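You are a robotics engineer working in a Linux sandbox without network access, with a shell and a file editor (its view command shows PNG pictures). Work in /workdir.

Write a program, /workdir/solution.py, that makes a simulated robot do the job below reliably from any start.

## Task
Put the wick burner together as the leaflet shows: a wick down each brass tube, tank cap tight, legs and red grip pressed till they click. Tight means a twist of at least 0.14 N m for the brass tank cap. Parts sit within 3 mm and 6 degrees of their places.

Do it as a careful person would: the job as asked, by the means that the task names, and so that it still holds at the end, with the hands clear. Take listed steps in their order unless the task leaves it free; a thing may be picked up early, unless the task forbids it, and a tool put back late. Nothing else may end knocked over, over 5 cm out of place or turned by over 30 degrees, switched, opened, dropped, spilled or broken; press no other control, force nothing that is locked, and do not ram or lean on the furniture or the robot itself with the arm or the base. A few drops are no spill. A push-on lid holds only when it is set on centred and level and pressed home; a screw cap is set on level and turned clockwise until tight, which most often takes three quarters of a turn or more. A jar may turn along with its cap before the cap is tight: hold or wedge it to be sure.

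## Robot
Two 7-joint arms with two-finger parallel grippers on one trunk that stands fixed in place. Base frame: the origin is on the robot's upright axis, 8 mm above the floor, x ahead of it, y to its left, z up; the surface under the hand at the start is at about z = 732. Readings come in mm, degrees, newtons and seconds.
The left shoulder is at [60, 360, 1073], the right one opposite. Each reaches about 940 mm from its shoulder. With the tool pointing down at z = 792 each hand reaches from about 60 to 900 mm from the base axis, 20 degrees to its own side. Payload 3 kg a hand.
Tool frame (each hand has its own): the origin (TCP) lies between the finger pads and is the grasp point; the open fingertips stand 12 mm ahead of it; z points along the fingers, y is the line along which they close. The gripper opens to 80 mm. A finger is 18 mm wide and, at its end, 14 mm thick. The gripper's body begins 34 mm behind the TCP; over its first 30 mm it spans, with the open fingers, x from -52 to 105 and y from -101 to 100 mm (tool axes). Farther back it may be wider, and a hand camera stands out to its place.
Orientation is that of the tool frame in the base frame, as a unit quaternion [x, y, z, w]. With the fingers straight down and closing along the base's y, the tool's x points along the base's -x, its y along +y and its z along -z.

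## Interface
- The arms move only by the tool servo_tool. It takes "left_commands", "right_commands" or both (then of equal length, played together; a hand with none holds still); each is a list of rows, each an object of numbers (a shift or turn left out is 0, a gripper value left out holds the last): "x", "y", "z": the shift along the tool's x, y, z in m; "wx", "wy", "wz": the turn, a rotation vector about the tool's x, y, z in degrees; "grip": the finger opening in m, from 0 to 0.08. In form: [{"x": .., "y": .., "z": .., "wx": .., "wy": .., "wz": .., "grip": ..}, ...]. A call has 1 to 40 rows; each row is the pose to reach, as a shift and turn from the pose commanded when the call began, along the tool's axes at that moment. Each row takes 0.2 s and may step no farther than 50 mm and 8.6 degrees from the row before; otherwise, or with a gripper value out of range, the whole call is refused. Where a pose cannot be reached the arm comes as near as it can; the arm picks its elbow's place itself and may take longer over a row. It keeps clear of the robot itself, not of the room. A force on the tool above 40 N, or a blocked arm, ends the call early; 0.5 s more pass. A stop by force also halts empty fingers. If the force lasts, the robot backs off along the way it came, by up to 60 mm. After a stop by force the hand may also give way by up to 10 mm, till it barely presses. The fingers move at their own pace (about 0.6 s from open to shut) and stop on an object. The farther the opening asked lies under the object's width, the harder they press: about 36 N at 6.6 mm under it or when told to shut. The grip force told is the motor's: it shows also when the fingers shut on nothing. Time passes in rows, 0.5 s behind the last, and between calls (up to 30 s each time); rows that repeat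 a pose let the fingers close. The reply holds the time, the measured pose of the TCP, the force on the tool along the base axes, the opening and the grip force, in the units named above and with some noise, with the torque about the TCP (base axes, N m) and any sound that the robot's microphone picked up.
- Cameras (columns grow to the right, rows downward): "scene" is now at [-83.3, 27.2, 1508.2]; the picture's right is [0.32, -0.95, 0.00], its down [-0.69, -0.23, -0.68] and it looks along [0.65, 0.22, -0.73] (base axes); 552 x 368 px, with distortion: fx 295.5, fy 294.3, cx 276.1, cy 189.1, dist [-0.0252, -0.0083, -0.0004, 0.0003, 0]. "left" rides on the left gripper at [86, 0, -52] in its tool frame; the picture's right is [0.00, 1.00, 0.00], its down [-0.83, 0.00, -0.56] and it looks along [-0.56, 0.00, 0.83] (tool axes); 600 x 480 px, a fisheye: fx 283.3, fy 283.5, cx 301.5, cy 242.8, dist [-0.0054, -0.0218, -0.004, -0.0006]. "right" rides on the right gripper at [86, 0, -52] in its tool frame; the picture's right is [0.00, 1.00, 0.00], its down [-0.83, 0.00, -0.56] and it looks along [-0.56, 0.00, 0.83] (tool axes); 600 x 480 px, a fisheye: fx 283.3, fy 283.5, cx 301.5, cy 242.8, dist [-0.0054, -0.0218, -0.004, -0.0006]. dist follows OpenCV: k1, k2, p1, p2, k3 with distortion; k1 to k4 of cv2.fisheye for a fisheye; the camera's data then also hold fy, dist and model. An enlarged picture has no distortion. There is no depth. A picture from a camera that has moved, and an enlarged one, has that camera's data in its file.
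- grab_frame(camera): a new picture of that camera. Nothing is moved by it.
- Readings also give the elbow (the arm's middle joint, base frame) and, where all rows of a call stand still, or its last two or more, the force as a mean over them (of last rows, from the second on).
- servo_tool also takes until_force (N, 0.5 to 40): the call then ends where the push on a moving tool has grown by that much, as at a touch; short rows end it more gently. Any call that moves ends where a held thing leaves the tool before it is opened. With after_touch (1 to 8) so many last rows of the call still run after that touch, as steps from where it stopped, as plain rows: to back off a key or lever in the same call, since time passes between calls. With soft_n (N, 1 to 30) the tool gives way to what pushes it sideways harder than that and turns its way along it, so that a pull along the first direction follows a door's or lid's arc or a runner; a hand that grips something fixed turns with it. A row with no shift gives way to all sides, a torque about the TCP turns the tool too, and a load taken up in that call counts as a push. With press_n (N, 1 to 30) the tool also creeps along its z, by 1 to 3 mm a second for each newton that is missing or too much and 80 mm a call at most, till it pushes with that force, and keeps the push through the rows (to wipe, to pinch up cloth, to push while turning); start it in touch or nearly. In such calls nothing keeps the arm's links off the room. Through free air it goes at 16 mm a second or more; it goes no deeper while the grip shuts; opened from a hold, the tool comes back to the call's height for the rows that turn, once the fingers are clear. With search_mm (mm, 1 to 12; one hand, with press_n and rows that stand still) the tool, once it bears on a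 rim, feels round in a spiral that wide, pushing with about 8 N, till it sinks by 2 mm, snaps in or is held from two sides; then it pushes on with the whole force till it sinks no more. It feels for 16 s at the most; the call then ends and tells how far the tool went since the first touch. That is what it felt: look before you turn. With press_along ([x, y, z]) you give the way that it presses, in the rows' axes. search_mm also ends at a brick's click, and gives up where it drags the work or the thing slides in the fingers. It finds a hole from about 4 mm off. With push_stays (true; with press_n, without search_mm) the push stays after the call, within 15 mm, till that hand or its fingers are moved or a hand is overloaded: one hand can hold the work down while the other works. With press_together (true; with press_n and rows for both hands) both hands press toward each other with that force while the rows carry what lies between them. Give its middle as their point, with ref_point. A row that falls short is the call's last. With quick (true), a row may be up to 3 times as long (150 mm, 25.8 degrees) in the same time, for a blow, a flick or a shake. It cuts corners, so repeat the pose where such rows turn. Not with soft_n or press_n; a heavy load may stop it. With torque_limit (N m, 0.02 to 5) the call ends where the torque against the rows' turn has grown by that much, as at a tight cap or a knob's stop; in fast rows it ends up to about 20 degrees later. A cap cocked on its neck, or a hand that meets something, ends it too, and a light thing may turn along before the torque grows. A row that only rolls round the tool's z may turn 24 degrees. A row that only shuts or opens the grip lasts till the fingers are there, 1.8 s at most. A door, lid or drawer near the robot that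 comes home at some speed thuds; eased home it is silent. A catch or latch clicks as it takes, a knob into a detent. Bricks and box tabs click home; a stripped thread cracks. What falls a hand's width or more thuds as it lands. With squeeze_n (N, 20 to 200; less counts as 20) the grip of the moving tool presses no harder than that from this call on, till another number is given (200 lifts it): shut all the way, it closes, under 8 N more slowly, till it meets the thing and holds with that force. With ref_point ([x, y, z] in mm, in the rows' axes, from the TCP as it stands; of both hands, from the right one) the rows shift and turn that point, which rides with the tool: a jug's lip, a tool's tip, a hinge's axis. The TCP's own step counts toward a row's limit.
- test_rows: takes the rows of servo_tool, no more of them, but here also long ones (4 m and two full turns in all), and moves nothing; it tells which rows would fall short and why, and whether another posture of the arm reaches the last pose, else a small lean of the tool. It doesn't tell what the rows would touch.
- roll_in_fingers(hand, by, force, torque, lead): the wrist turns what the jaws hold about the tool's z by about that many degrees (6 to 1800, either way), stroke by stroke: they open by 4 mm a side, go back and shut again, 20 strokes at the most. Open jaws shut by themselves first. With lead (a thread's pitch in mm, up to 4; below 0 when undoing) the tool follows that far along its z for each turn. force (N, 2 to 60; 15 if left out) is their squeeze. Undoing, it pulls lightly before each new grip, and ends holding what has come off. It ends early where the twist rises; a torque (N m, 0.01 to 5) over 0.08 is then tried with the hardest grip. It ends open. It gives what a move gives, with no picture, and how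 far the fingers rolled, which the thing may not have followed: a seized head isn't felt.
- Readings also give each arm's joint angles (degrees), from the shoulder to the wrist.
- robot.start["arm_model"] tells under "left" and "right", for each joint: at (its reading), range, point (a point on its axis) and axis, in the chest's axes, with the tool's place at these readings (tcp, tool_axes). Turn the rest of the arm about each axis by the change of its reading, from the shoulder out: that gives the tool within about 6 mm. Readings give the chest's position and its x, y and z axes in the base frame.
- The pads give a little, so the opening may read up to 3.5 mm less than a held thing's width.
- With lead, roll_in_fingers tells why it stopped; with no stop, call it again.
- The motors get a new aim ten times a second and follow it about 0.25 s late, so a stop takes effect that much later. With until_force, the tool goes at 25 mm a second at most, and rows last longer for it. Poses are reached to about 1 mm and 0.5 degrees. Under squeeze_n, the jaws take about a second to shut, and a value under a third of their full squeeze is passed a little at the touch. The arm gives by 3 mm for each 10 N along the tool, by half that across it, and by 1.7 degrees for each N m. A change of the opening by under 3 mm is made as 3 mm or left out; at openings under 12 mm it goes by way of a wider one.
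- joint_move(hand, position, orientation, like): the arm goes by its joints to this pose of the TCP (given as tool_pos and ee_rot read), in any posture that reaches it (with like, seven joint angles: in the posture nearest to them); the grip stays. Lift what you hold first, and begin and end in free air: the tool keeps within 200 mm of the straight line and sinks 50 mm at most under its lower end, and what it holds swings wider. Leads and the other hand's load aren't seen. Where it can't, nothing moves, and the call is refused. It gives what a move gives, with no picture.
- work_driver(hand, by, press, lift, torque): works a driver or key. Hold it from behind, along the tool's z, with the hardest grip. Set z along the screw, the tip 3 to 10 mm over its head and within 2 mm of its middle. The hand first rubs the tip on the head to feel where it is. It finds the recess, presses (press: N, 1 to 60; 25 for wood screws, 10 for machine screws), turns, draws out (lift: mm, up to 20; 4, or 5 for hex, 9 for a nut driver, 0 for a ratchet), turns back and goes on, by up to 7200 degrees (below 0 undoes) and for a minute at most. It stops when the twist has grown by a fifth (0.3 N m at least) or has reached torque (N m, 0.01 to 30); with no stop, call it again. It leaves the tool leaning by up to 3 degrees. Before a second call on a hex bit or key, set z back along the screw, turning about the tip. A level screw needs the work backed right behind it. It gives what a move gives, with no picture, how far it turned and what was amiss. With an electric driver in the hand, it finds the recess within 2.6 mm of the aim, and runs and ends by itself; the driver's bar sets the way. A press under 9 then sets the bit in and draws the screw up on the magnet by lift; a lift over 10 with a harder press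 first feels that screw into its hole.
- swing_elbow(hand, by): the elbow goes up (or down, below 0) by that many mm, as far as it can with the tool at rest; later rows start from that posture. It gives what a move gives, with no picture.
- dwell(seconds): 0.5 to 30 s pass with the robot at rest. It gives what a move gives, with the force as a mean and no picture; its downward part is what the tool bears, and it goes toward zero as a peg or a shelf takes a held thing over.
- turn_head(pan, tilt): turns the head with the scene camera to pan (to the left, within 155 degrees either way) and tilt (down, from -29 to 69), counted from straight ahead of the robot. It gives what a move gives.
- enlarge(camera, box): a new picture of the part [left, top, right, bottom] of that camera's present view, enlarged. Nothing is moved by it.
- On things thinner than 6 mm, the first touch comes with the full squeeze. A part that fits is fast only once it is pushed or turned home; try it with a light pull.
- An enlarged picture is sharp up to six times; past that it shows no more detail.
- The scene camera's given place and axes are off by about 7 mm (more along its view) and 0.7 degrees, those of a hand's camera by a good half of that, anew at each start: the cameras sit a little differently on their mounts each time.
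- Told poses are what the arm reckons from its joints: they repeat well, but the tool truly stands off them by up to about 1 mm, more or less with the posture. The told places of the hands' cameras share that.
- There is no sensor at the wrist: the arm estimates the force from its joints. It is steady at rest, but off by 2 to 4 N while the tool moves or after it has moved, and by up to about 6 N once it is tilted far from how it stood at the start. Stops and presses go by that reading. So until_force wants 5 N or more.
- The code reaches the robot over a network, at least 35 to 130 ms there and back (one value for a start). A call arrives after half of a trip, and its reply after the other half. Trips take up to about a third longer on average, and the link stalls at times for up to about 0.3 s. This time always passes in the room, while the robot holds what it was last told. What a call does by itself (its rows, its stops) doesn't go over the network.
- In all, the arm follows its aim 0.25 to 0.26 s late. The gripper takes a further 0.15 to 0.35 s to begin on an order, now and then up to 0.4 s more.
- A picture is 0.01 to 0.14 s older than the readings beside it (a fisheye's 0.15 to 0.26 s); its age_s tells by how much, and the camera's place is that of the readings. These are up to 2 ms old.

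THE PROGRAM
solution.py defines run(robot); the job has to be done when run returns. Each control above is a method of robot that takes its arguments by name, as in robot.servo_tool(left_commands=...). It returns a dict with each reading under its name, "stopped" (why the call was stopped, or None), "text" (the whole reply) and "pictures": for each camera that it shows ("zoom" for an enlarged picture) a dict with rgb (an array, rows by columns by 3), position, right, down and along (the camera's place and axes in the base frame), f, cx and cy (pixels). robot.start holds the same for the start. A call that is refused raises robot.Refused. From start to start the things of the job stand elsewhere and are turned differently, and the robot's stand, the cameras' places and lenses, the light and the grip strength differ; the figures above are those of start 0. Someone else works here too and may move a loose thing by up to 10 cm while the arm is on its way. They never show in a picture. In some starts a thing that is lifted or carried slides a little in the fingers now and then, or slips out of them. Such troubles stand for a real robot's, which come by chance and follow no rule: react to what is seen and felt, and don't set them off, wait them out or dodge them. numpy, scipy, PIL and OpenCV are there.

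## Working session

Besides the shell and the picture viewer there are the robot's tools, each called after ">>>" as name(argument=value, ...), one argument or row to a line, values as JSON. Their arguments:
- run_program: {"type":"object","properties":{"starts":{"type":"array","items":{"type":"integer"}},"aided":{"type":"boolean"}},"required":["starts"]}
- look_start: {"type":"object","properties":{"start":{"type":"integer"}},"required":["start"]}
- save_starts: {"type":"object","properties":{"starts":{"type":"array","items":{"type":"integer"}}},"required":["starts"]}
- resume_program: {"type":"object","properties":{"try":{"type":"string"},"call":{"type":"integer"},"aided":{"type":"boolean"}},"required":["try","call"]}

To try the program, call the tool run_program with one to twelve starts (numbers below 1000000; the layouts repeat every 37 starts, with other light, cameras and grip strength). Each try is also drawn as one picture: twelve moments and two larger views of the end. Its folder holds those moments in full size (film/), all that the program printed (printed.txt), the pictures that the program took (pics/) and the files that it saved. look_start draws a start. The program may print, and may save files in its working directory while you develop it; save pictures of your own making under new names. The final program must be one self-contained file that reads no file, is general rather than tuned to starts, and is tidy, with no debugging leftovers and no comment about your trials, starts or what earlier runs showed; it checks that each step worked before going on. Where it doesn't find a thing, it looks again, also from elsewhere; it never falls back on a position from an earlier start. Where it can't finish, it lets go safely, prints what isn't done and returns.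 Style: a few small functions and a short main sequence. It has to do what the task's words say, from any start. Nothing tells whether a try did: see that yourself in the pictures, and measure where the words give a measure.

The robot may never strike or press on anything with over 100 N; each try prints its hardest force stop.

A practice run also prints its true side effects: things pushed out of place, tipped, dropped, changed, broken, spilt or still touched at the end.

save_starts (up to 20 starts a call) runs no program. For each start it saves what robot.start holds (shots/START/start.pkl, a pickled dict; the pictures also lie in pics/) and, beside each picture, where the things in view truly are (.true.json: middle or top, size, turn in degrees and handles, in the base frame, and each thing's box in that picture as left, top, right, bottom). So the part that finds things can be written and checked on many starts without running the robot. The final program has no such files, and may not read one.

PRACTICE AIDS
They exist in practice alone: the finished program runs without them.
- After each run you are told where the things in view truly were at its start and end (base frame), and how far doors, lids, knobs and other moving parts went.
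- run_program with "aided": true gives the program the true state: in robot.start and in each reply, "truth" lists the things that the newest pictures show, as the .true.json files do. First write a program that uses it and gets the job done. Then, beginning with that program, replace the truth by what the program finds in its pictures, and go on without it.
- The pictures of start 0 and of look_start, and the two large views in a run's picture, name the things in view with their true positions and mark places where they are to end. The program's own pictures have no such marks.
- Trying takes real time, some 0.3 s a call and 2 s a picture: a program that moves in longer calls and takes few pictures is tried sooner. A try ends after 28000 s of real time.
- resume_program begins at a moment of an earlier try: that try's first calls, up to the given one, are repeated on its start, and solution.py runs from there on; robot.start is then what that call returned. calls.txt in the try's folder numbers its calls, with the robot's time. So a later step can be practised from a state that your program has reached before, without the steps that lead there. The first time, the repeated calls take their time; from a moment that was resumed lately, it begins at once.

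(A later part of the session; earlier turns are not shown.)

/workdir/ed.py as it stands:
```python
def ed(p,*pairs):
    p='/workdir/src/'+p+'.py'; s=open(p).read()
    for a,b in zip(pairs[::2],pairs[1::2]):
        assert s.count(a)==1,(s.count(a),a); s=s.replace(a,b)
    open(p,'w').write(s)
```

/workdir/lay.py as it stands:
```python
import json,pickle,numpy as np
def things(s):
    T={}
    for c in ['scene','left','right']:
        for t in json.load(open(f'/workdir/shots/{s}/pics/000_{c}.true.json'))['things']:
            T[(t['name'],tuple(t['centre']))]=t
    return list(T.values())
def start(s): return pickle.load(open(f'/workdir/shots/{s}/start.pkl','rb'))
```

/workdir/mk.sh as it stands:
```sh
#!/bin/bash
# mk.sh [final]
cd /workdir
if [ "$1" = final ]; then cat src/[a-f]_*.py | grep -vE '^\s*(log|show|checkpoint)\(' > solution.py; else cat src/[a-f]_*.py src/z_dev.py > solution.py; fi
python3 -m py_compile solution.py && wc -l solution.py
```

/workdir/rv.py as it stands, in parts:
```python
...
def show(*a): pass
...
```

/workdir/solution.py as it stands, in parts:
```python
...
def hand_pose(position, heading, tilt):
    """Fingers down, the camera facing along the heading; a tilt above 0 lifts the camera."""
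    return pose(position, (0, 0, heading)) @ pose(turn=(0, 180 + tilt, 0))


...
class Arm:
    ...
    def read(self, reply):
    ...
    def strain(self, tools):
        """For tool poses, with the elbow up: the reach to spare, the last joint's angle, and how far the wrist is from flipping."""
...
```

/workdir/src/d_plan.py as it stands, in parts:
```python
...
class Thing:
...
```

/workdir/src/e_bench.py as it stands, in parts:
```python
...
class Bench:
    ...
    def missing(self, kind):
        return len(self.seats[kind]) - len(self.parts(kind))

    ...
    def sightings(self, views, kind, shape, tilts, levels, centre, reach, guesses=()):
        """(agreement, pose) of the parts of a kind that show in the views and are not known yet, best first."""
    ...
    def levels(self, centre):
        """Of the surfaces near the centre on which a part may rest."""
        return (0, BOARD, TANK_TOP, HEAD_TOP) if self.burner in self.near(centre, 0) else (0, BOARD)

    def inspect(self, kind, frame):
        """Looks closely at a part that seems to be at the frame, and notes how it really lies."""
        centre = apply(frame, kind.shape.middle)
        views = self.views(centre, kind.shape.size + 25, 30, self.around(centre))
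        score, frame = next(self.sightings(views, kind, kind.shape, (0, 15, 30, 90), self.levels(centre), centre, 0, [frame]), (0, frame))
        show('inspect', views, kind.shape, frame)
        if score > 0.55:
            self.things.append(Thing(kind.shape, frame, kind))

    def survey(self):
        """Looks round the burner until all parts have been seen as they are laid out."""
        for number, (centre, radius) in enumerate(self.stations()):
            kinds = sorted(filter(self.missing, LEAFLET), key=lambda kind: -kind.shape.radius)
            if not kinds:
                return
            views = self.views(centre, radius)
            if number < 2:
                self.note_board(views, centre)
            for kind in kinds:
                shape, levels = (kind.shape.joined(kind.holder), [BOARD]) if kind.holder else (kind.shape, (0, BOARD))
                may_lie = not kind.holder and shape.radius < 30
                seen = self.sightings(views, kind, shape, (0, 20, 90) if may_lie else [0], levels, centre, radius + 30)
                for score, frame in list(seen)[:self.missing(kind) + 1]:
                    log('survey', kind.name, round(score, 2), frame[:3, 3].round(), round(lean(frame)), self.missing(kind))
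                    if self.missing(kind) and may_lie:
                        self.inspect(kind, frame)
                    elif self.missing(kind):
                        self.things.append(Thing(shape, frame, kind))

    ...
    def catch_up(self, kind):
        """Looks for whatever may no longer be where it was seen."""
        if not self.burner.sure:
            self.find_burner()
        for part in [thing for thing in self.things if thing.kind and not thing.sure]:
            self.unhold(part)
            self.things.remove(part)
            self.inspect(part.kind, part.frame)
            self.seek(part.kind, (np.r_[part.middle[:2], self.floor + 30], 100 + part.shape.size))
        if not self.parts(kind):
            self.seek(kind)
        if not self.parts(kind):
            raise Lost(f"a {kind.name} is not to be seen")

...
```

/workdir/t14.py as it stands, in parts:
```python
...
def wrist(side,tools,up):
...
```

```bash
cd /workdir && cat src/f_job.py src/z_dev.py
```

```text
# --------------------------------------------------------------- handling

def stops_for(bench, kind, relief):
    """Where a part may be set down to be taken anew: on a board, on the tank or in an empty holder."""
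    burner, shape = bench.burner, kind.shape
    rests = [resting(shape, 90, turn, 0) for turn in range(0, 180 if kind.reversible else 360, 45) if shape.radius < 30]
    rests += [np.eye(4)] * (not kind.holder)
    stops = [Seat(burner, inv(burner.frame) @ pose(point) @ rest) for point in relief.clearings(min(shape.size, 35) + 12) for rest in rests]
    stops += [Seat(burner, pose(polar(100, turn, TANK_TOP))) for turn in range(0, 360, 60) if shape.size < 20]
    return stops + [Seat(holder, np.eye(4), kind.holder.height) for holder in bench.things
                    if holder.shape is kind.holder and all(norm(holder.frame - part.frame) > 8 for part in bench.parts(kind))]


def feasible(bench, move):
    """Asks the arm whether it can make the move, and notes a pose that it declines."""
    bench.park(but=move.arm)
    start, way = move.arm.aim, []
    for tool in move.tools():
        way += move.arm.way(start, tool, bench.clearance(), inv(move.grasp.tool)[:3, 3] * bool(way)) + [tool]
        start = tool
        if not move.arm.can_follow(way):
            move.arm.refused.append(tool)
            return False
    return True


def choose(bench, kind):
    """The next move for a kind of part: a plain one if there is one. Parts that have left their holders come first."""
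    parts = [part for part in bench.parts(kind) if not part.fast]
    parts = [part for part in parts if part.shape is kind.shape] or parts
    relief = Relief(bench.floor, bench.boards, bench.things)
    height = bench.clearance() + kind.holds[0].tool[2, 3] + 8
    for thorough in (False, True) if parts else ():
        stops, limit = (stops_for(bench, kind, relief), NEVER) if thorough else ([], 50)
        for move in moves(relief, bench.arms, kind.grasps(thorough), parts, stops, bench.seats[kind], height, limit):
            if feasible(bench, move):
                return move
    raise Failed(f"there is no way to bring the {kind.name} to its place")


def pick(bench, move):
    arm, part, kind, grasp = move.arm, move.part, move.part.kind, move.grasp.tool
    part.frame = part.frame @ move.turns[0]
    doubt = 3 if lean(part.frame) > 5 else 0.7 * bool(kind.holder)
    spread = np.array([2, 2, 1.5, doubt, doubt, max(doubt, 1)])
    bench.travel(arm, part.frame @ grasp, move.grasp.width + GAP)
    views = [arm.look(part.middle, part.shape.size + 20)]
    bench.measure(part, views, spread)
    arm.go(raised(part.frame @ grasp, 45), until_force=10)
    views.append(arm.look(part.middle, part.shape.size + 8))
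    bench.measure(part, views, spread)
    part.sure = False
    arm.go(raised(part.frame @ grasp, 36))
    arm.move(part.frame @ grasp, step=3, until_force=7)
    if arm.tool[2, 3] > (part.frame @ grasp)[2, 3] + (6 if lean(part.frame) > 45 else 3):
        arm.refused.append(part.frame @ grasp)
        raise Failed(f"something is in the way at the {kind.name}")
    arm.shut()
    bench.unhold(part)
    error = inv(arm.tool) @ part.frame @ grasp
    arm.part, arm.width = part, move.grasp.width
    arm.hold = pose(error[:3, 3] * [1, 0, 1], turn_of(error) * [0, 1, 0]) @ inv(grasp)


def lift(arm):
    feel_hold(arm)
    if arm.move(raised(arm.aim, 25), step=3, until_force=10):
        raise Failed(f"the {arm.part.kind.name} does not come away")
    feel_hold(arm)


def feel_hold(arm):
    if arm.squeeze < 8 or not max(0.8, 0.8 * arm.width - 2) < arm.opening < arm.width + 3:
        raise Failed(f"the {arm.part.kind.name} is not in the fingers as it should be")


def measure_hold(bench, arm):
    """Updates how the part sits in the fingers, also when it has slid."""
    feel_hold(arm)
    part, frame = arm.part, arm.tool @ arm.hold
    views = [arm.look(apply(frame, part.shape.middle), part.shape.size + 10)]
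    spreads = [0.3, 0.3, 0.3, 0.7, 1, 0.7], [part.shape.radius / 15, 0.3, 5, 0.7, 5, 0.7]
    pinch = pose(apply(arm.tool, BITES[0]), turn_of(frame))
    part.frame = refit(views, part.shape, frame, *spreads, bench.around(frame[:3, 3], part), pinch)
    show('hold', views, part.shape, part.frame, bench.around(frame[:3, 3], part), frame)
    arm.hold = inv(arm.tool) @ part.frame


def place(bench, move):
    arm, part, seat = move.arm, move.part, move.seat

    def tool(height):
        return raised(seat.frame, height) @ move.turns[1] @ inv(arm.hold)

    def engaged():
        offset = (arm.tool @ arm.hold - seat.frame)[:3, 3]
        return offset[2] < (seat.entry + seat.drop) / 2 and norm(offset[:2]) < 8

    bench.travel(arm, tool(0))
    measure_hold(bench, arm)
    wide = arm.look(seat.base.middle, seat.base.shape.size + 10)
    bench.measure(seat.base, [wide], [2, 2, 1, 0, 0, 1.5])
    for attempt in range(4):
        arm.go(tool(seat.entry + 12), until_force=10)
        measure_hold(bench, arm)
        close = arm.look(apply(seat.frame, seat.entry * UP), part.shape.radius + 40)
        bench.measure(seat.base, [wide, close, close], [1, 1, 1, 0, 0, 0.5])
        arm.go(tool(seat.entry + 5))
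        arm.move(tool(seat.drop - 2), step=2, until_force=7)
        log('height', (arm.tool @ arm.hold - seat.frame)[:3, 3])
        if attempt and not engaged():
            arm.press(8, search_mm=4)
            log('height after search', (arm.tool @ arm.hold - seat.frame)[:3, 3])
        feel_hold(arm)
        if engaged():
            return
    raise Failed(f"the {part.kind.name} does not go into its place")


def release(arm):
    part, arm.part = arm.part, None
    part.frame = arm.tool @ arm.hold
    arm.move(arm.aim, grip=arm.width + GAP, wait=3)


def set_down(bench, arm, frame):
    """Brings the part, if it is still held, as near to the frame as may be, lowers it until it touches and lets go."""
    tool = frame @ inv(arm.hold)
    with suppress(Failed):
        if arm.opening > 0.8:
            if norm((tool - arm.aim)[:2, 3]) > 10 or norm(turn_of(inv(tool) @ arm.aim)) > 10:
                bench.travel(arm, tool)
            arm.go(raised(tool, 25), until_force=10)
    with suppress(Failed):
        if arm.opening > 0.8:
            arm.go(raised(arm.aim, tool[2, 3] - arm.aim[2, 3] - 1), step=3, until_force=6)
    release(arm)


def click(arm):
    for _ in range(3):
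        arm.press(28)
        if "snap" in arm.sounds or "click" in arm.sounds:
            return True
    return False


def screw_tight(bench, cap):
    """Turns the cap in short strokes that keep the hand off the burner's head, until the twist has risen twice."""
    arm = min(bench.arms, key=lambda arm: norm(cap.middle - arm.shoulder))
    outward = bearing(cap.middle - bench.burner.middle)
    heading = min(outward + 30, outward + 210, key=lambda heading: abs(arm.wrist(hand_pose(cap.middle, heading - 30, 0))[2] + 40))
    tight = 0
    for stroke in range(30):
        if stroke % 6 == 0 or tight:
            bench.travel(arm, hand_pose(cap.middle, heading, 0), 42)
            bench.measure(bench.burner, [arm.look(bench.burner.middle, 135)], [2, 2, 1, 0, 0, 1.5])
        start = hand_pose(apply(bench.burner.frame, NECK + 20 * UP), heading, 0)
        arm.go(start, **({"until_force": 10} if arm.aim[2, 3] > start[2, 3] + 20 else {}))
        reply = bench.robot.roll_in_fingers(hand=arm.name, by=60, force=20, torque=0.25, lead=3)
        tight = tight + 1 if "twist" in str(arm.read(reply)) else 0
        arm.aim, arm.free_moves = arm.tool, 0
        if tight > 2 or tight == 2 and reply["fingers rolled"] < 15:
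            return True
    return False


def transfer(bench, move):
    """Takes a part to a seat and, if that is its place, fastens it."""
    arm, part = move.arm, move.part
    fastening = move.seat in bench.seats[part.kind] and part.kind.fastening
    pick(bench, move)
    origin, arm.sounds = part.frame, ""
    try:
        lift(arm)
        if not move.seat.entry:
            return set_down(bench, arm, move.seat.frame @ move.turns[1])
        place(bench, move)
    except (Failed, bench.robot.Refused):
        set_down(bench, arm, origin)
        raise
    part.fast = fastening == "click" and click(arm)
    release(arm)
    part.frame, part.sure = move.seat.frame @ move.turns[1], True
    part.fast = part.fast or fastening == "thread" and screw_tight(bench, part)
    if fastening and not part.fast:
        raise Failed(f"the {part.kind.name} is not fast")


def confirm(bench, part, seat):
    """Looks whether a part sits right, and if so counts it as a piece of the burner."""
    burner, kind = bench.burner, part.kind
    middle = apply(seat.frame, part.shape.middle)
    views, others = bench.views(middle, part.shape.size + 45, 40), bench.around(middle, part)
    bench.measure(burner, views, [1, 1, 1, 0, 0, 0.5])
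    for view in views:
        view.align(burner.shape, burner.frame)
    seated = swung(part.frame, UP, seat.frame[:3, 3])
    part.frame = refit(views, part.shape, seated, [0.4, 0.4, 0.4, 0.8, 0.8, 0.3], [2, 2, 5, 3, 3, 1], others)
    part.sure = agreement(views, part.shape, part.frame, others) > 0.4
    show('confirm', views, part.shape, part.frame, others)
    log('CONFIRM', kind.name, part.middle - middle, lean(part.frame).round(1), ['%.2f' % agreement([v], part.shape, part.frame, others) for v in views])
    if not part.sure:
        raise Failed(f"the {kind.name} is not in its place")
    if norm(part.middle - middle) < 3.5 and lean(part.frame) < 6:
        bench.seats[kind].remove(seat)
        bench.things.remove(part)
        burner.shape = burner.shape.joined(part.shape, apply(inv(burner.frame), part.middle) - part.shape.middle)
        checkpoint(bench, kind, bench.seats[kind])
        return True


def advance(bench, kind):
    """Checks a part that seems to be in its place; failing that, brings one there."""
    bench.catch_up(kind)
    for part, seat in itertools.product(bench.parts(kind), bench.seats[kind]):
        if norm((part.frame - seat.frame)[:3, 3]) < 12 and (part.fast or not kind.fastening) and confirm(bench, part, seat):
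            return
    transfer(bench, choose(bench, kind))


def install(bench, kind):
    problem = Failed(f"the {kind.name} does not sit right")
    for _ in range(2 * len(kind.places) + 8):
        try:
            advance(bench, kind)
        except (Failed, bench.robot.Refused) as setback:
            log('SETBACK', setback)
            problem, bench.burner.sure = setback, False
        if not bench.seats[kind]:
            return
    raise problem


def run(robot):
    bench, steps = Bench(robot), list(LEAFLET)
    try:
        for arm in bench.arms:
            arm.calibrate()
        bench.find_burner()
        bench.survey()
        while steps:
            install(bench, steps[0])
            steps.pop(0)
        print("The burner is assembled.")
    except (Failed, Lost, robot.Refused) as problem:
        print(f"Stopped: {problem}. Not done: {', '.join(kind.name for kind in steps)}.")
    with suppress(Failed, robot.Refused):
        bench.park()


# DEV
import pickle, time, os, traceback
np.set_printoptions(suppress=True, precision=2, linewidth=220)
LOG = open('log.txt', 'w'); N = [0, 0]; T0 = time.time()
def log(*a):
    print('[%d %.0fs]' % (N[0], time.time() - T0), *a, file=LOG, flush=True)
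    if a[0] == 'SETBACK': print(N[0], str(a[1])[:70])
def show(name, views, shape, frame, others=(), before=None):
    views = list(dict.fromkeys(views)); ims = []
    for v in views:
        im = np.clip(v.rgb * 1.35, 0, 255).astype(np.uint8)[..., ::-1].copy()
        _, *t = Outline([v], shape, frame, others, 500).parts[0]; s = v.distances[(t[1], *v.pixels(t[0]))] < 1 + .2 * t[2]
        for u, k in zip(v.project(t[0]), s): cv2.circle(im, (int(round(u[0])), int(round(u[1]))), 1, (0, 255, 0) if k else (255, 0, 255), -1)
        ims.append(cv2.resize(im, (600, 600)))
    N[1] += 1; fn = 'o%03d_%s' % (N[1], name); cv2.imwrite(fn + '.jpg', np.hstack(ims), [1, 88])
    d = '' if before is None else 'd %s rot %s' % (frame[:3, 3] - before[:3, 3], turn_of(frame @ inv(before)))
    log(fn, 'r%.0f' % shape.radius, ['%.2f' % agreement([v], shape, frame, others) for v in views], frame[:3, 3], 'lean %.1f' % lean(frame), d)
    FITS.append((fn, [v.call for v in views], shape.profiles, frame, before, [(s.profiles, f) for s, f in others]))
FITS, VIEWS, JOINTS = [], {}, []
_init = View.__init__
def _vinit(self, picture, camera, tool=None, opening=80):
    _init(self, picture, camera, tool, opening); self.call = N[0]
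    VIEWS[N[0]] = ({k: picture[k] for k in ('f', 'cx', 'cy')}, camera, tool, opening)
View.__init__ = _vinit
def checkpoint(bench, kind, seats):
    log('DONE', kind.name, len(seats))
class Spy:
    def __init__(s, robot): s.r, s.start, s.Refused = robot, robot.start, robot.Refused
    def __getattr__(s, name):
        def call(**kw):
            N[0] += 1; r = getattr(s.r, name)(**kw)
            h = kw.get('hand') or next((k.split('_')[0] for k in kw if k.endswith('_commands')), None)
            if h and name != 'test_rows': JOINTS.append((N[0], h, r[h + '_tool_pos'], r[h + '_joint angles'], r[h + '_opening']))
            opt = {k: v for k, v in kw.items() if not k.endswith('_commands') and k != 'press_along'}
            if name == 'test_rows':
                if r.get(h + ' hand would fall short'): log('test_rows', r['text'][:400])
            elif h and (opt or r.get('stopped') or r.get('heard') or 'out of reach' in r['text']):
                ex = {k: str(v)[:200] for k, v in r.items() if (k not in s.start and 'allow' not in k and 'mean' not in k and 'stop' not in k and k != 'truth') or (k == 'stopped' and v)}
                log('  ', h[0], 't%.0f' % r['time'], opt, r[h + '_tool_pos'], 'F', r[h + '_wrist_force'], 'op', r[h + '_opening'], r[h + '_gripper_force'], ex or '', *([r[h + '_joint angles']] if 'squeeze_n' in kw else []))
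            return r
        return call
_run = run
WICKS = 8
_install = install
def install(bench, kind):
    if kind.name == 'wick':
        pickle.dump((bench.floor, bench.boards, [(t.kind and t.kind.name, t.frame) for t in bench.things]), open('B.pkl', 'wb'))
        del bench.seats[kind][WICKS:]
    _install(bench, kind)
def run(robot):
    try: _run(Spy(robot))
    except Exception: log(traceback.format_exc()); print(traceback.format_exc()[-600:])
    finally: pickle.dump(JOINTS, open('J.pkl', 'wb')); pickle.dump((VIEWS, FITS), open('F.pkl', 'wb')); log('END cpu %.0f' % time.process_time())
```

```bash
cd /workdir && grep -n "wrist(" src/*.py; grep -n "def wrist" -A14 -r old* 2>/dev/null | head -40; python3 -c "import pyflakes" ; cat ed.py; cat t15.py; cat t20.py; ls; ls S; ls tries 2>/dev/null | tail -50
```

```text
src/f_job.py:152:    heading = min(outward + 30, outward + 210, key=lambda heading: abs(arm.wrist(hand_pose(cap.middle, heading - 30, 0))[2] + 40))
old/src019/c_arm.py:68:    def wrist(self, tools):
old/src019/c_arm.py-69-        """For tool poses: the wrist's centre, the reach to spare and about the last joint's angle."""
old/src019/c_arm.py-70-        shoulder = np.einsum("...ji,...j->...i", tools[..., :3, :3], self.shoulder - tools[..., :3, 3])
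old/src019/c_arm.py-71-        centre = 88 * unit(shoulder * [1, 1, 0]) - 207 * UP
old/src019/c_arm.py-72-        angle = (self.side * bearing(shoulder.T) + 225) % 360 - 225
old/src019/c_arm.py-73-        return np.einsum("...ij,...j->...i", tools[..., :3, :3], centre) + tools[..., :3, 3], 719 - norm(shoulder - centre, axis=-1), angle
old/src019/c_arm.py-74-
old/src019/c_arm.py-75-    def way(self, start, target, clearance, load):
old/src019/c_arm.py-76-        """Poses leading up and across to above the target, with the hand and its load above the clearance."""
old/src019/c_arm.py-77-        turns = [self.side * self.wrist(frame)[2] + bearing(frame[:3, 3] - self.shoulder) for frame in (start, target)]
old/src019/c_arm.py-78-        halfway = pose((start + target)[:3, 3] / 2, UP * (turns[1] - turns[0]) / 2) @ pose(turn=turn_of(start))
old/src019/c_arm.py-79-        way = [start, halfway, target] if abs(turns[1] - turns[0]) > 130 else [start, target]
old/src019/c_arm.py-80-        points = np.vstack([box_points(hand_boxes(80), 999), load])
old/src019/c_arm.py-81-        hang = max(-(points @ between(a, b, share)[2, :3]).min() for a, b in zip(way, way[1:]) for share in np.linspace(0, 1, 7))
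old/src019/c_arm.py-82-        return [raised(frame, max(0, clearance + hang - frame[2, 3])) for frame in way]
def ed(p,*pairs):
    p='/workdir/src/'+p+'.py'; s=open(p).read()
    for a,b in zip(pairs[::2],pairs[1::2]):
        assert s.count(a)==1,(s.count(a),a); s=s.replace(a,b)
    open(p,'w').write(s)
# replay of the survey on logged runs -> S/<run>.pkl
from rv import *
from lay import start
import os,time
os.makedirs('S',exist_ok=True)
class Rob: start=start(0)
def bench_of(r):
    b=Bench(Rob); fn,calls,prof,frame,*_=r.F[0]; b.burner.frame=frame; b.floor=frame[2,3]; b.things=[b.burner]
    first_pick=next(f[1][0] for f in r.F if 'measure' in f[0])
    C=[c for c in sorted(r.V) if calls[1]<c<first_pick]; P=list(zip(C[::2],C[1::2]))
    def views(centre,radius,*a):
        def off(p):
            k,cam,*_=r.V[p[0]]; q=apply(inv(cam),centre)
            return norm(k['f']*q[:2]/q[2]+[k['cx']-300,k['cy']-300])/300+abs(np.log(300*q[2]/k['f']/radius))
        p=min(P,key=off); return [r.view(c) for c in p]
    b.views=views; return b
if __name__=='__main__':
  import rv
  for name in sys.argv[1:]:
    r=Run(name); b=bench_of(r); L=[]
    rv.log=lambda *a: L.append('%s%.0f'%(a[1].split()[-1][:2],100*a[2])+('/%d'%a[4] if a[4] else '')+('x' if not a[5] else ''))
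    rv.show=lambda n,v,s,f,*a: L.append('(%.0f/%d)'%(100*agreement(v,s,f),lean(f)))
    t=time.time(); b.survey(); print(name,' '.join(L),'MISSING',[k.name for k in LEAFLET if b.missing(k)],'%.0fs'%(time.time()-t),flush=True)
    pickle.dump((b.floor,b.boards,[(t.kind and t.kind.name,t.frame) for t in b.things]),open('S/%s.pkl'%name,'wb'))
# offline planner: whole job, strays, moved parts
from t16 import *
import rv
L=[]
rv.log=lambda *a: L.append('%s %s %s%s%s'%(a[3][4:],a[4][0],a[7],' '+a[5] if not a[5].endswith('k0') else '',' ->'+a[8][5:] if a[8] else ''))
rv.feasible=lambda b,m: True
def load(name):
    floor,boards,T=pickle.load(open('S/%s.pkl'%name,'rb'))
    b=Bench(Rob); b.floor=floor; b.boards=boards; b.burner.frame=T[0][1]
    b.things=[b.burner]+[Thing(K[n].shape.joined(K[n].holder) if K[n].holder else K[n].shape,f,K[n]) for n,f in T[1:]]
    return b
def seat_it(b,part,seat):
    b.unhold(part); b.seats[part.kind].remove(seat); b.things.remove(part); b.burner.shape=b.burner.shape.joined(part.shape,seat.offset[:3,3])
def one(b,kind):
    del L[:]
    for n in range(5):
        try: m=choose(b,kind)
        except Failed: return 'FAIL '+'; '.join(L)
        b.unhold(m.part); m.part.frame=m.seat.frame
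        if m.seat in b.seats[kind]: seat_it(b,m.part,m.seat); return '; '.join(L)
    return 'LOOP '+'; '.join(L)
def upto(b,kind):
    for k in LEAFLET[:LEAFLET.index(kind)]:
        for p,s in zip(b.parts(k),list(b.seats[k])): seat_it(b,p,s)
NAMES=[f[2:-4] for f in sorted(glob.glob('S/0*.pkl'))]
if __name__=='__main__':
  for name in NAMES[int(sys.argv[1])::2]:
    b=load(name); t=time.time(); out=[]
    for k in LEAFLET:
        o=[one(b,k) for _ in k.places]
        if k.name not in('red grip',): o=[x if 'FAIL' in x or '>' in x or 'weak' in x else x.split()[0] for x in o]
        out.append(k.name[:4]+' '+' '.join(o[:3] if 'FAIL' not in ''.join(o) else o))
    print(name[9:],'|'.join(out),'%.0fs'%(time.time()-t),flush=True)
M.pkl
M2.pkl
M3.pkl
R1.pkl
R2.pkl
S
__pycache__
cs.pkl
dv.py
e1.py
e2.py
e3.py
e4.py
ed.py
g1.py
g10.py
g2.py
g3.py
g4.py
g5.py
g6.py
g7.py
g8.py
g9.py
geo.py
lay.py
lg.py
mk.sh
mont.py
o1.txt
o2.txt
old
pics
runs
rv.py
sh.py
shots
show.py
solution.py
src
start0
t1.py
t10.py
t11.py
t12.py
t13.py
t14.py
t15.py
t16.py
t17.py
t18.py
t19.py
t2.py
t20.py
t21.py
t22.py
t3.py
t4.py
t5.py
t6.py
t7.py
t8.py
t9.py
t9a.py
u.py
v
x0.py
x1.py
x2.py
x3.py
019_start39.pkl
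019_start43.pkl
019_start48.pkl
019_start49.pkl
019_start55.pkl
019_start56.pkl
019_start61.pkl
019_start64.pkl
019_start68.pkl
019_start74.pkl
020_start1.pkl
020_start3.pkl
020_start5.pkl
020_start8.pkl
dropw1.pkl
dropw5.pklTraceback (most recent call last):
  File "<string>", line 1, in <module>
    import pyflakes
ModuleNotFoundError: No module named 'pyflakes'
```

```bash
cd /workdir && python3 - <<'E'
from ed import ed
ed('f_job','arm.wrist(hand_pose(cap.middle, heading - 30, 0))[2]','arm.strain(hand_pose(cap.middle, heading - 30, 0))[1]')
E
cat > lint.py <<'E'
# rough static check: unknown attributes/names, unused definitions
import ast,sys,builtins,re
src=open('solution.py').read(); t=ast.parse(src)
import numpy as np,cv2,itertools
from scipy.spatial.transform import Rotation
known=set()
for o in (np,np.ndarray,np.linalg,np.random,np.random.Generator,np.maximum,cv2,itertools,Rotation,list,dict,str,set): known|=set(dir(o))
defs=set(); names=set(dir(builtins))
for n in ast.walk(t):
    if isinstance(n,(ast.FunctionDef,ast.ClassDef)): defs.add(n.name); names.add(n.name)
    if isinstance(n,ast.Attribute) and isinstance(n.ctx,ast.Store): defs.add(n.attr)
    if isinstance(n,ast.Name) and isinstance(n.ctx,ast.Store): names.add(n.id)
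    if isinstance(n,ast.arg): names.add(n.arg)
    if isinstance(n,ast.alias): names.add((n.asname or n.name).split('.')[0])
    if isinstance(n,ast.ExceptHandler) and n.name: names.add(n.name)
    if isinstance(n,ast.ClassDef):
        for b in n.body:
            if isinstance(b,ast.AnnAssign): defs.add(b.target.id)
            if isinstance(b,ast.Assign): defs|={x.id for x in ast.walk(b.targets[0]) if isinstance(x,ast.Name)}
used={n.attr for n in ast.walk(t) if isinstance(n,ast.Attribute) and isinstance(n.ctx,ast.Load)}
un={n.id for n in ast.walk(t) if isinstance(n,ast.Name) and isinstance(n.ctx,ast.Load)}
print('unknown attrs',sorted(used-defs-known)); print('unknown names',sorted(un-names))
print('unused',sorted((defs|names-set(dir(builtins)))-used-un))
for f in ast.walk(t):
    if isinstance(f,ast.FunctionDef):
        st={n.id for n in ast.walk(f) if isinstance(n,ast.Name) and isinstance(n.ctx,ast.Store)}|{n.arg for n in ast.walk(f) if isinstance(n,ast.arg)}
        ld={n.id for n in ast.walk(f) if isinstance(n,ast.Name) and isinstance(n.ctx,ast.Load)}
        if st-ld-{'_','self'}: print('unused in',f.name,st-ld-{'_','self'})
print('longest line',max(map(len,src.splitlines())))
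E
./mk.sh final; python3 lint.py; ./mk.sh; export OMP_NUM_THREADS=1; (timeout 550 python3 t15.py 019_start39 019_start43 019_start48 019_start49 019_start55 020_start1 > o1.txt 2>&1 &  timeout 550 python3 t15.py 019_start56 019_start61 019_start64 019_start68 019_start74 020_start8 > o2.txt 2>&1; wait); cat o1.txt o2.txt
```

```text
1200 solution.py
unknown attrs ['Refused', 'enlarge', 'grab_frame', 'joint_move', 'roll_in_fingers', 'servo_tool', 'start', 'test_rows', 'turn_head', 'weakness']
unknown names []
unused ['_', '__init__', 'run']
unused in survey {'score'}
unused in seek {'score'}
longest line 144
1268 solution.py
019_start39 ri69 wi68 wi71 wi68 wi67 wi69 wi68 wi68 wi61 wi39x ja69 sl60 sp69 sp53x sl68/11 (76/12) ca63/3 (74/0) gr64/2 (78/0) le63 le60 le55 MISSING [] 54s
019_start43 ri71 wi70 wi70 wi69 wi70 wi63 wi67 wi66 wi62 wi40x ja77 sl77 sp81 sl73 (72/0) sl46/82x ca70 (85/0) gr57/94 (68/87) le63 le67 le61 MISSING [] 56s
019_start48 ri65 wi63 wi70 wi66 wi69 wi63 wi68 wi60 wi62 wi43x ja63 sl65 sp70 sp49x sl58/13 (74/14) sl50/91x ca65/5 (77/1) gr66 (72/0) le50 le50 le50 MISSING [] 63s
019_start49 ri66 wi67 wi64 wi66 wi66 wi65 wi61 wi64 wi62 ja71 sl67 sp78 sp40x sl73/17 (69/17) ca71/31 (81/32) gr65 (78/0) le67 le61 le60 MISSING [] 57s
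019_start55 ri68 wi61 wi64 wi62 wi64 wi63 wi60 wi61 wi56 ja70 sl70 sp79 sl78 (81/0) ca71/8 (87/0) gr57 (77/0) le57 le56 le56 MISSING [] 53s
020_start1 ri70 wi73 wi66 wi72 wi70 wi67 wi68 wi66 wi64 ja57 sl59 sp64 sp57x sl62 (86/0) ca65/17 (83/0) gr58 (76/0) le56 le55 le51 MISSING [] 51s
/workdir/t15.py:14: RuntimeWarning: invalid value encountered in log
  return norm(k['f']*q[:2]/q[2]+[k['cx']-300,k['cy']-300])/300+abs(np.log(300*q[2]/k['f']/radius))
019_start56 ri64 wi62 wi58 wi63 wi61 wi61 wi59 wi60 wi58 wi41x ja64 sl56 sp73 sl61 (61/0) ca62/17 (75/0) gr47/88 (62/88) le54 le53 le52 MISSING [] 55s
019_start61 ri60 wi58 wi59 wi58 wi58 wi57 wi54 wi56 wi48 wi45x ja72 sl66 sp81 sl75 (75/0) ca73/3 (82/0) gr56/87 (70/90) le58 le58 le53 MISSING [] 52s
019_start64 ri66 wi69 wi65 wi68 wi65 wi60 wi65 wi62 wi62 ja62 sl61 sp76 sp55x sl66 (77/0) sl41/77x ca66/15 (81/0) gr53/77 (69/86) le60 le55 le52 MISSING [] 62s
019_start68 ri70 le40 wi70 wi65 wi70 wi70 wi69 wi66 wi67 wi61 ja71 sl67 sp74 sp55x sl79 (80/0) ca62/18 (74/0) gr73/3 (79/0) le64 le63 le56x MISSING [] 60s
019_start74 ri61 le39 wi57 wi54 wi55 wi53 wi56 wi54 wi54 wi40 ja67 sl69 sp76 sl73 (79/0) ca70/11 (64/0) gr64 (61/0) le59 le58 le56x MISSING [] 62s
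020_start8 ri65 sl48/91 (4/90) wi66 wi66 wi64 wi66 wi63 wi60 wi64 wi60 wi42x ja69 sl71 sp81 sl71 (73/0) sl63/87x ca71/14 (70/1) gr68/3 (65/0) le57 le59 le55 MISSING [] 53s
```

```bash
cd /workdir && python3 - <<'E'
from ed import ed
ed('e_bench',
'''    def inspect(self, kind, frame):''','''    def inspect(self, kind, shape, frame):''',
'''next(self.sightings(views, kind, kind.shape, (0, 15, 30, 90), self.levels(centre), centre, 0, [frame]), (0, frame))
        show('inspect', views, kind.shape, frame)
        if score > 0.55:
            self.things.append(Thing(kind.shape, frame, kind))''',
'''next(self.sightings(views, kind, shape, (0, 15, 30, 90), self.levels(centre), centre, 0, [frame]), (0, frame))
        show('inspect', views, shape, frame)
        if score > 0.55:
            self.things.append(Thing(shape, frame, kind))''',
'''                    if self.missing(kind) and may_lie:
                        self.inspect(kind, frame)''','''                    if self.missing(kind) and (may_lie or score < 0.47):
                        self.inspect(kind, shape, frame)''',
'''                    if self.missing(kind):
                        self.inspect(kind, frame)''','''                    if self.missing(kind):
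                        self.inspect(kind, kind.shape, frame)''',
'self.inspect(part.kind, part.frame)','self.inspect(part.kind, part.shape, part.frame)')
E
./mk.sh; export OMP_NUM_THREADS=1; (timeout 550 python3 t20.py 0 > o1.txt 2>&1 &  timeout 550 python3 t20.py 1 > o2.txt 2>&1; wait); cat o1.txt o2.txt
```

```text
1268 solution.py
39 wick 5+2 6+1 7+2|red  4+2 r [0, 0]|tank 10+1|smal 5+2|flam 5+1|larg 5+6|jack 4+1|leg 5+4 5+1 5+1|pan  9+1 4s
48 wick 5+1 6+1 6+2|red  4+1 r [-10, -10]|tank 13+2|smal 5+1|flam 4+1|larg 5+6|jack 5+1|leg 5+3 5+1 5+1|pan  6+1 4s
55 wick 4+1 4+1 5+1|red  8+2 r [0, 0]|tank 11+2|smal 5+1|flam 4+0|larg 4+6|jack 4+0|leg 5+2 5+1 5+0|pan  5+1 9s
61 wick 5+1 5+1 5+1|red  19+7 r [1, 0] w20 weak10 ->[-233.  -74.   20.] lean 90; 7+15 l [-20, 70]|tank 5+1|smal 5+0|flam 5+1|larg 5+5|jack 4+0|leg 5+1 5+1 5+0|pan  4+1 18s
68 wick 5+2 6+2 7+3|red  5+1 r [-10, -10]|tank 8+10|smal 5+1|flam 4+1|larg 6+6|jack 6+1|leg 9+11 6+2 FAIL |pan  5+2 6s
1 wick 5+1 5+1 5+1|red  4+2 r [0, 0]|tank 9+2|smal 5+1|flam 5+0|larg 5+6|jack 4+1|leg 5+2 5+1 5+1|pan  5+1 4s
5 wick 5+1 6+1 4+4|red  5+1 r [0, 0]|tank 12+2|smal 5+1|flam 4+1|larg 5+6|jack 5+1|leg 5+3 5+1 5+1|pan  4+2 4s
43 wick 4+1 4+1 5+1|red  5+27 r [2, 90]|tank 5+1|smal 5+0|flam 5+0|larg 4+5|jack 4+0|leg 5+2 5+1 5+1|pan  4+1 4s
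49 wick 5+2 6+1 7+2|red  4+2 r [-1, 0]|tank 7+5|smal 4+2|flam 4+1|larg 5+6|jack 5+1|leg 5+5 5+1 5+1|pan  5+2 4s
56 wick 4+4 4+4 4+3|red  8+18 r [-9, 80]|tank 12+3|smal 5+1|flam 4+1|larg 5+6|jack 5+1|leg 5+10 5+1 6+1|pan  4+2 4s
64 wick 5+2 6+2 7+3|red  18+15 r [-16, 70]|tank 12+9|smal 5+1|flam 4+1|larg 5+6|jack 6+1|leg 6+12 6+1 6+1|pan  5+2 4s
74 wick 4+1 4+1 4+1|red  4+6 l [0, 0]|tank 20+1|smal 6+1|flam 5+1|larg 5+6|jack 19+8|leg 5+1 6+3 7+2|pan  2+1 4s
3 wick 4+3 4+2 4+2|red  4+2 r [0, 0]|tank 7+4|smal 6+1|flam 5+1|larg 6+12|jack 4+1|leg 6+10 5+2 5+1|pan  5+1 4s
8 wick 4+1 5+1 5+1|red  6+2 r [1, 0]|tank 11+2|smal 5+1|flam 5+0|larg 5+5|jack 4+0|leg 5+2 5+1 5+1|pan  5+1 4s
```

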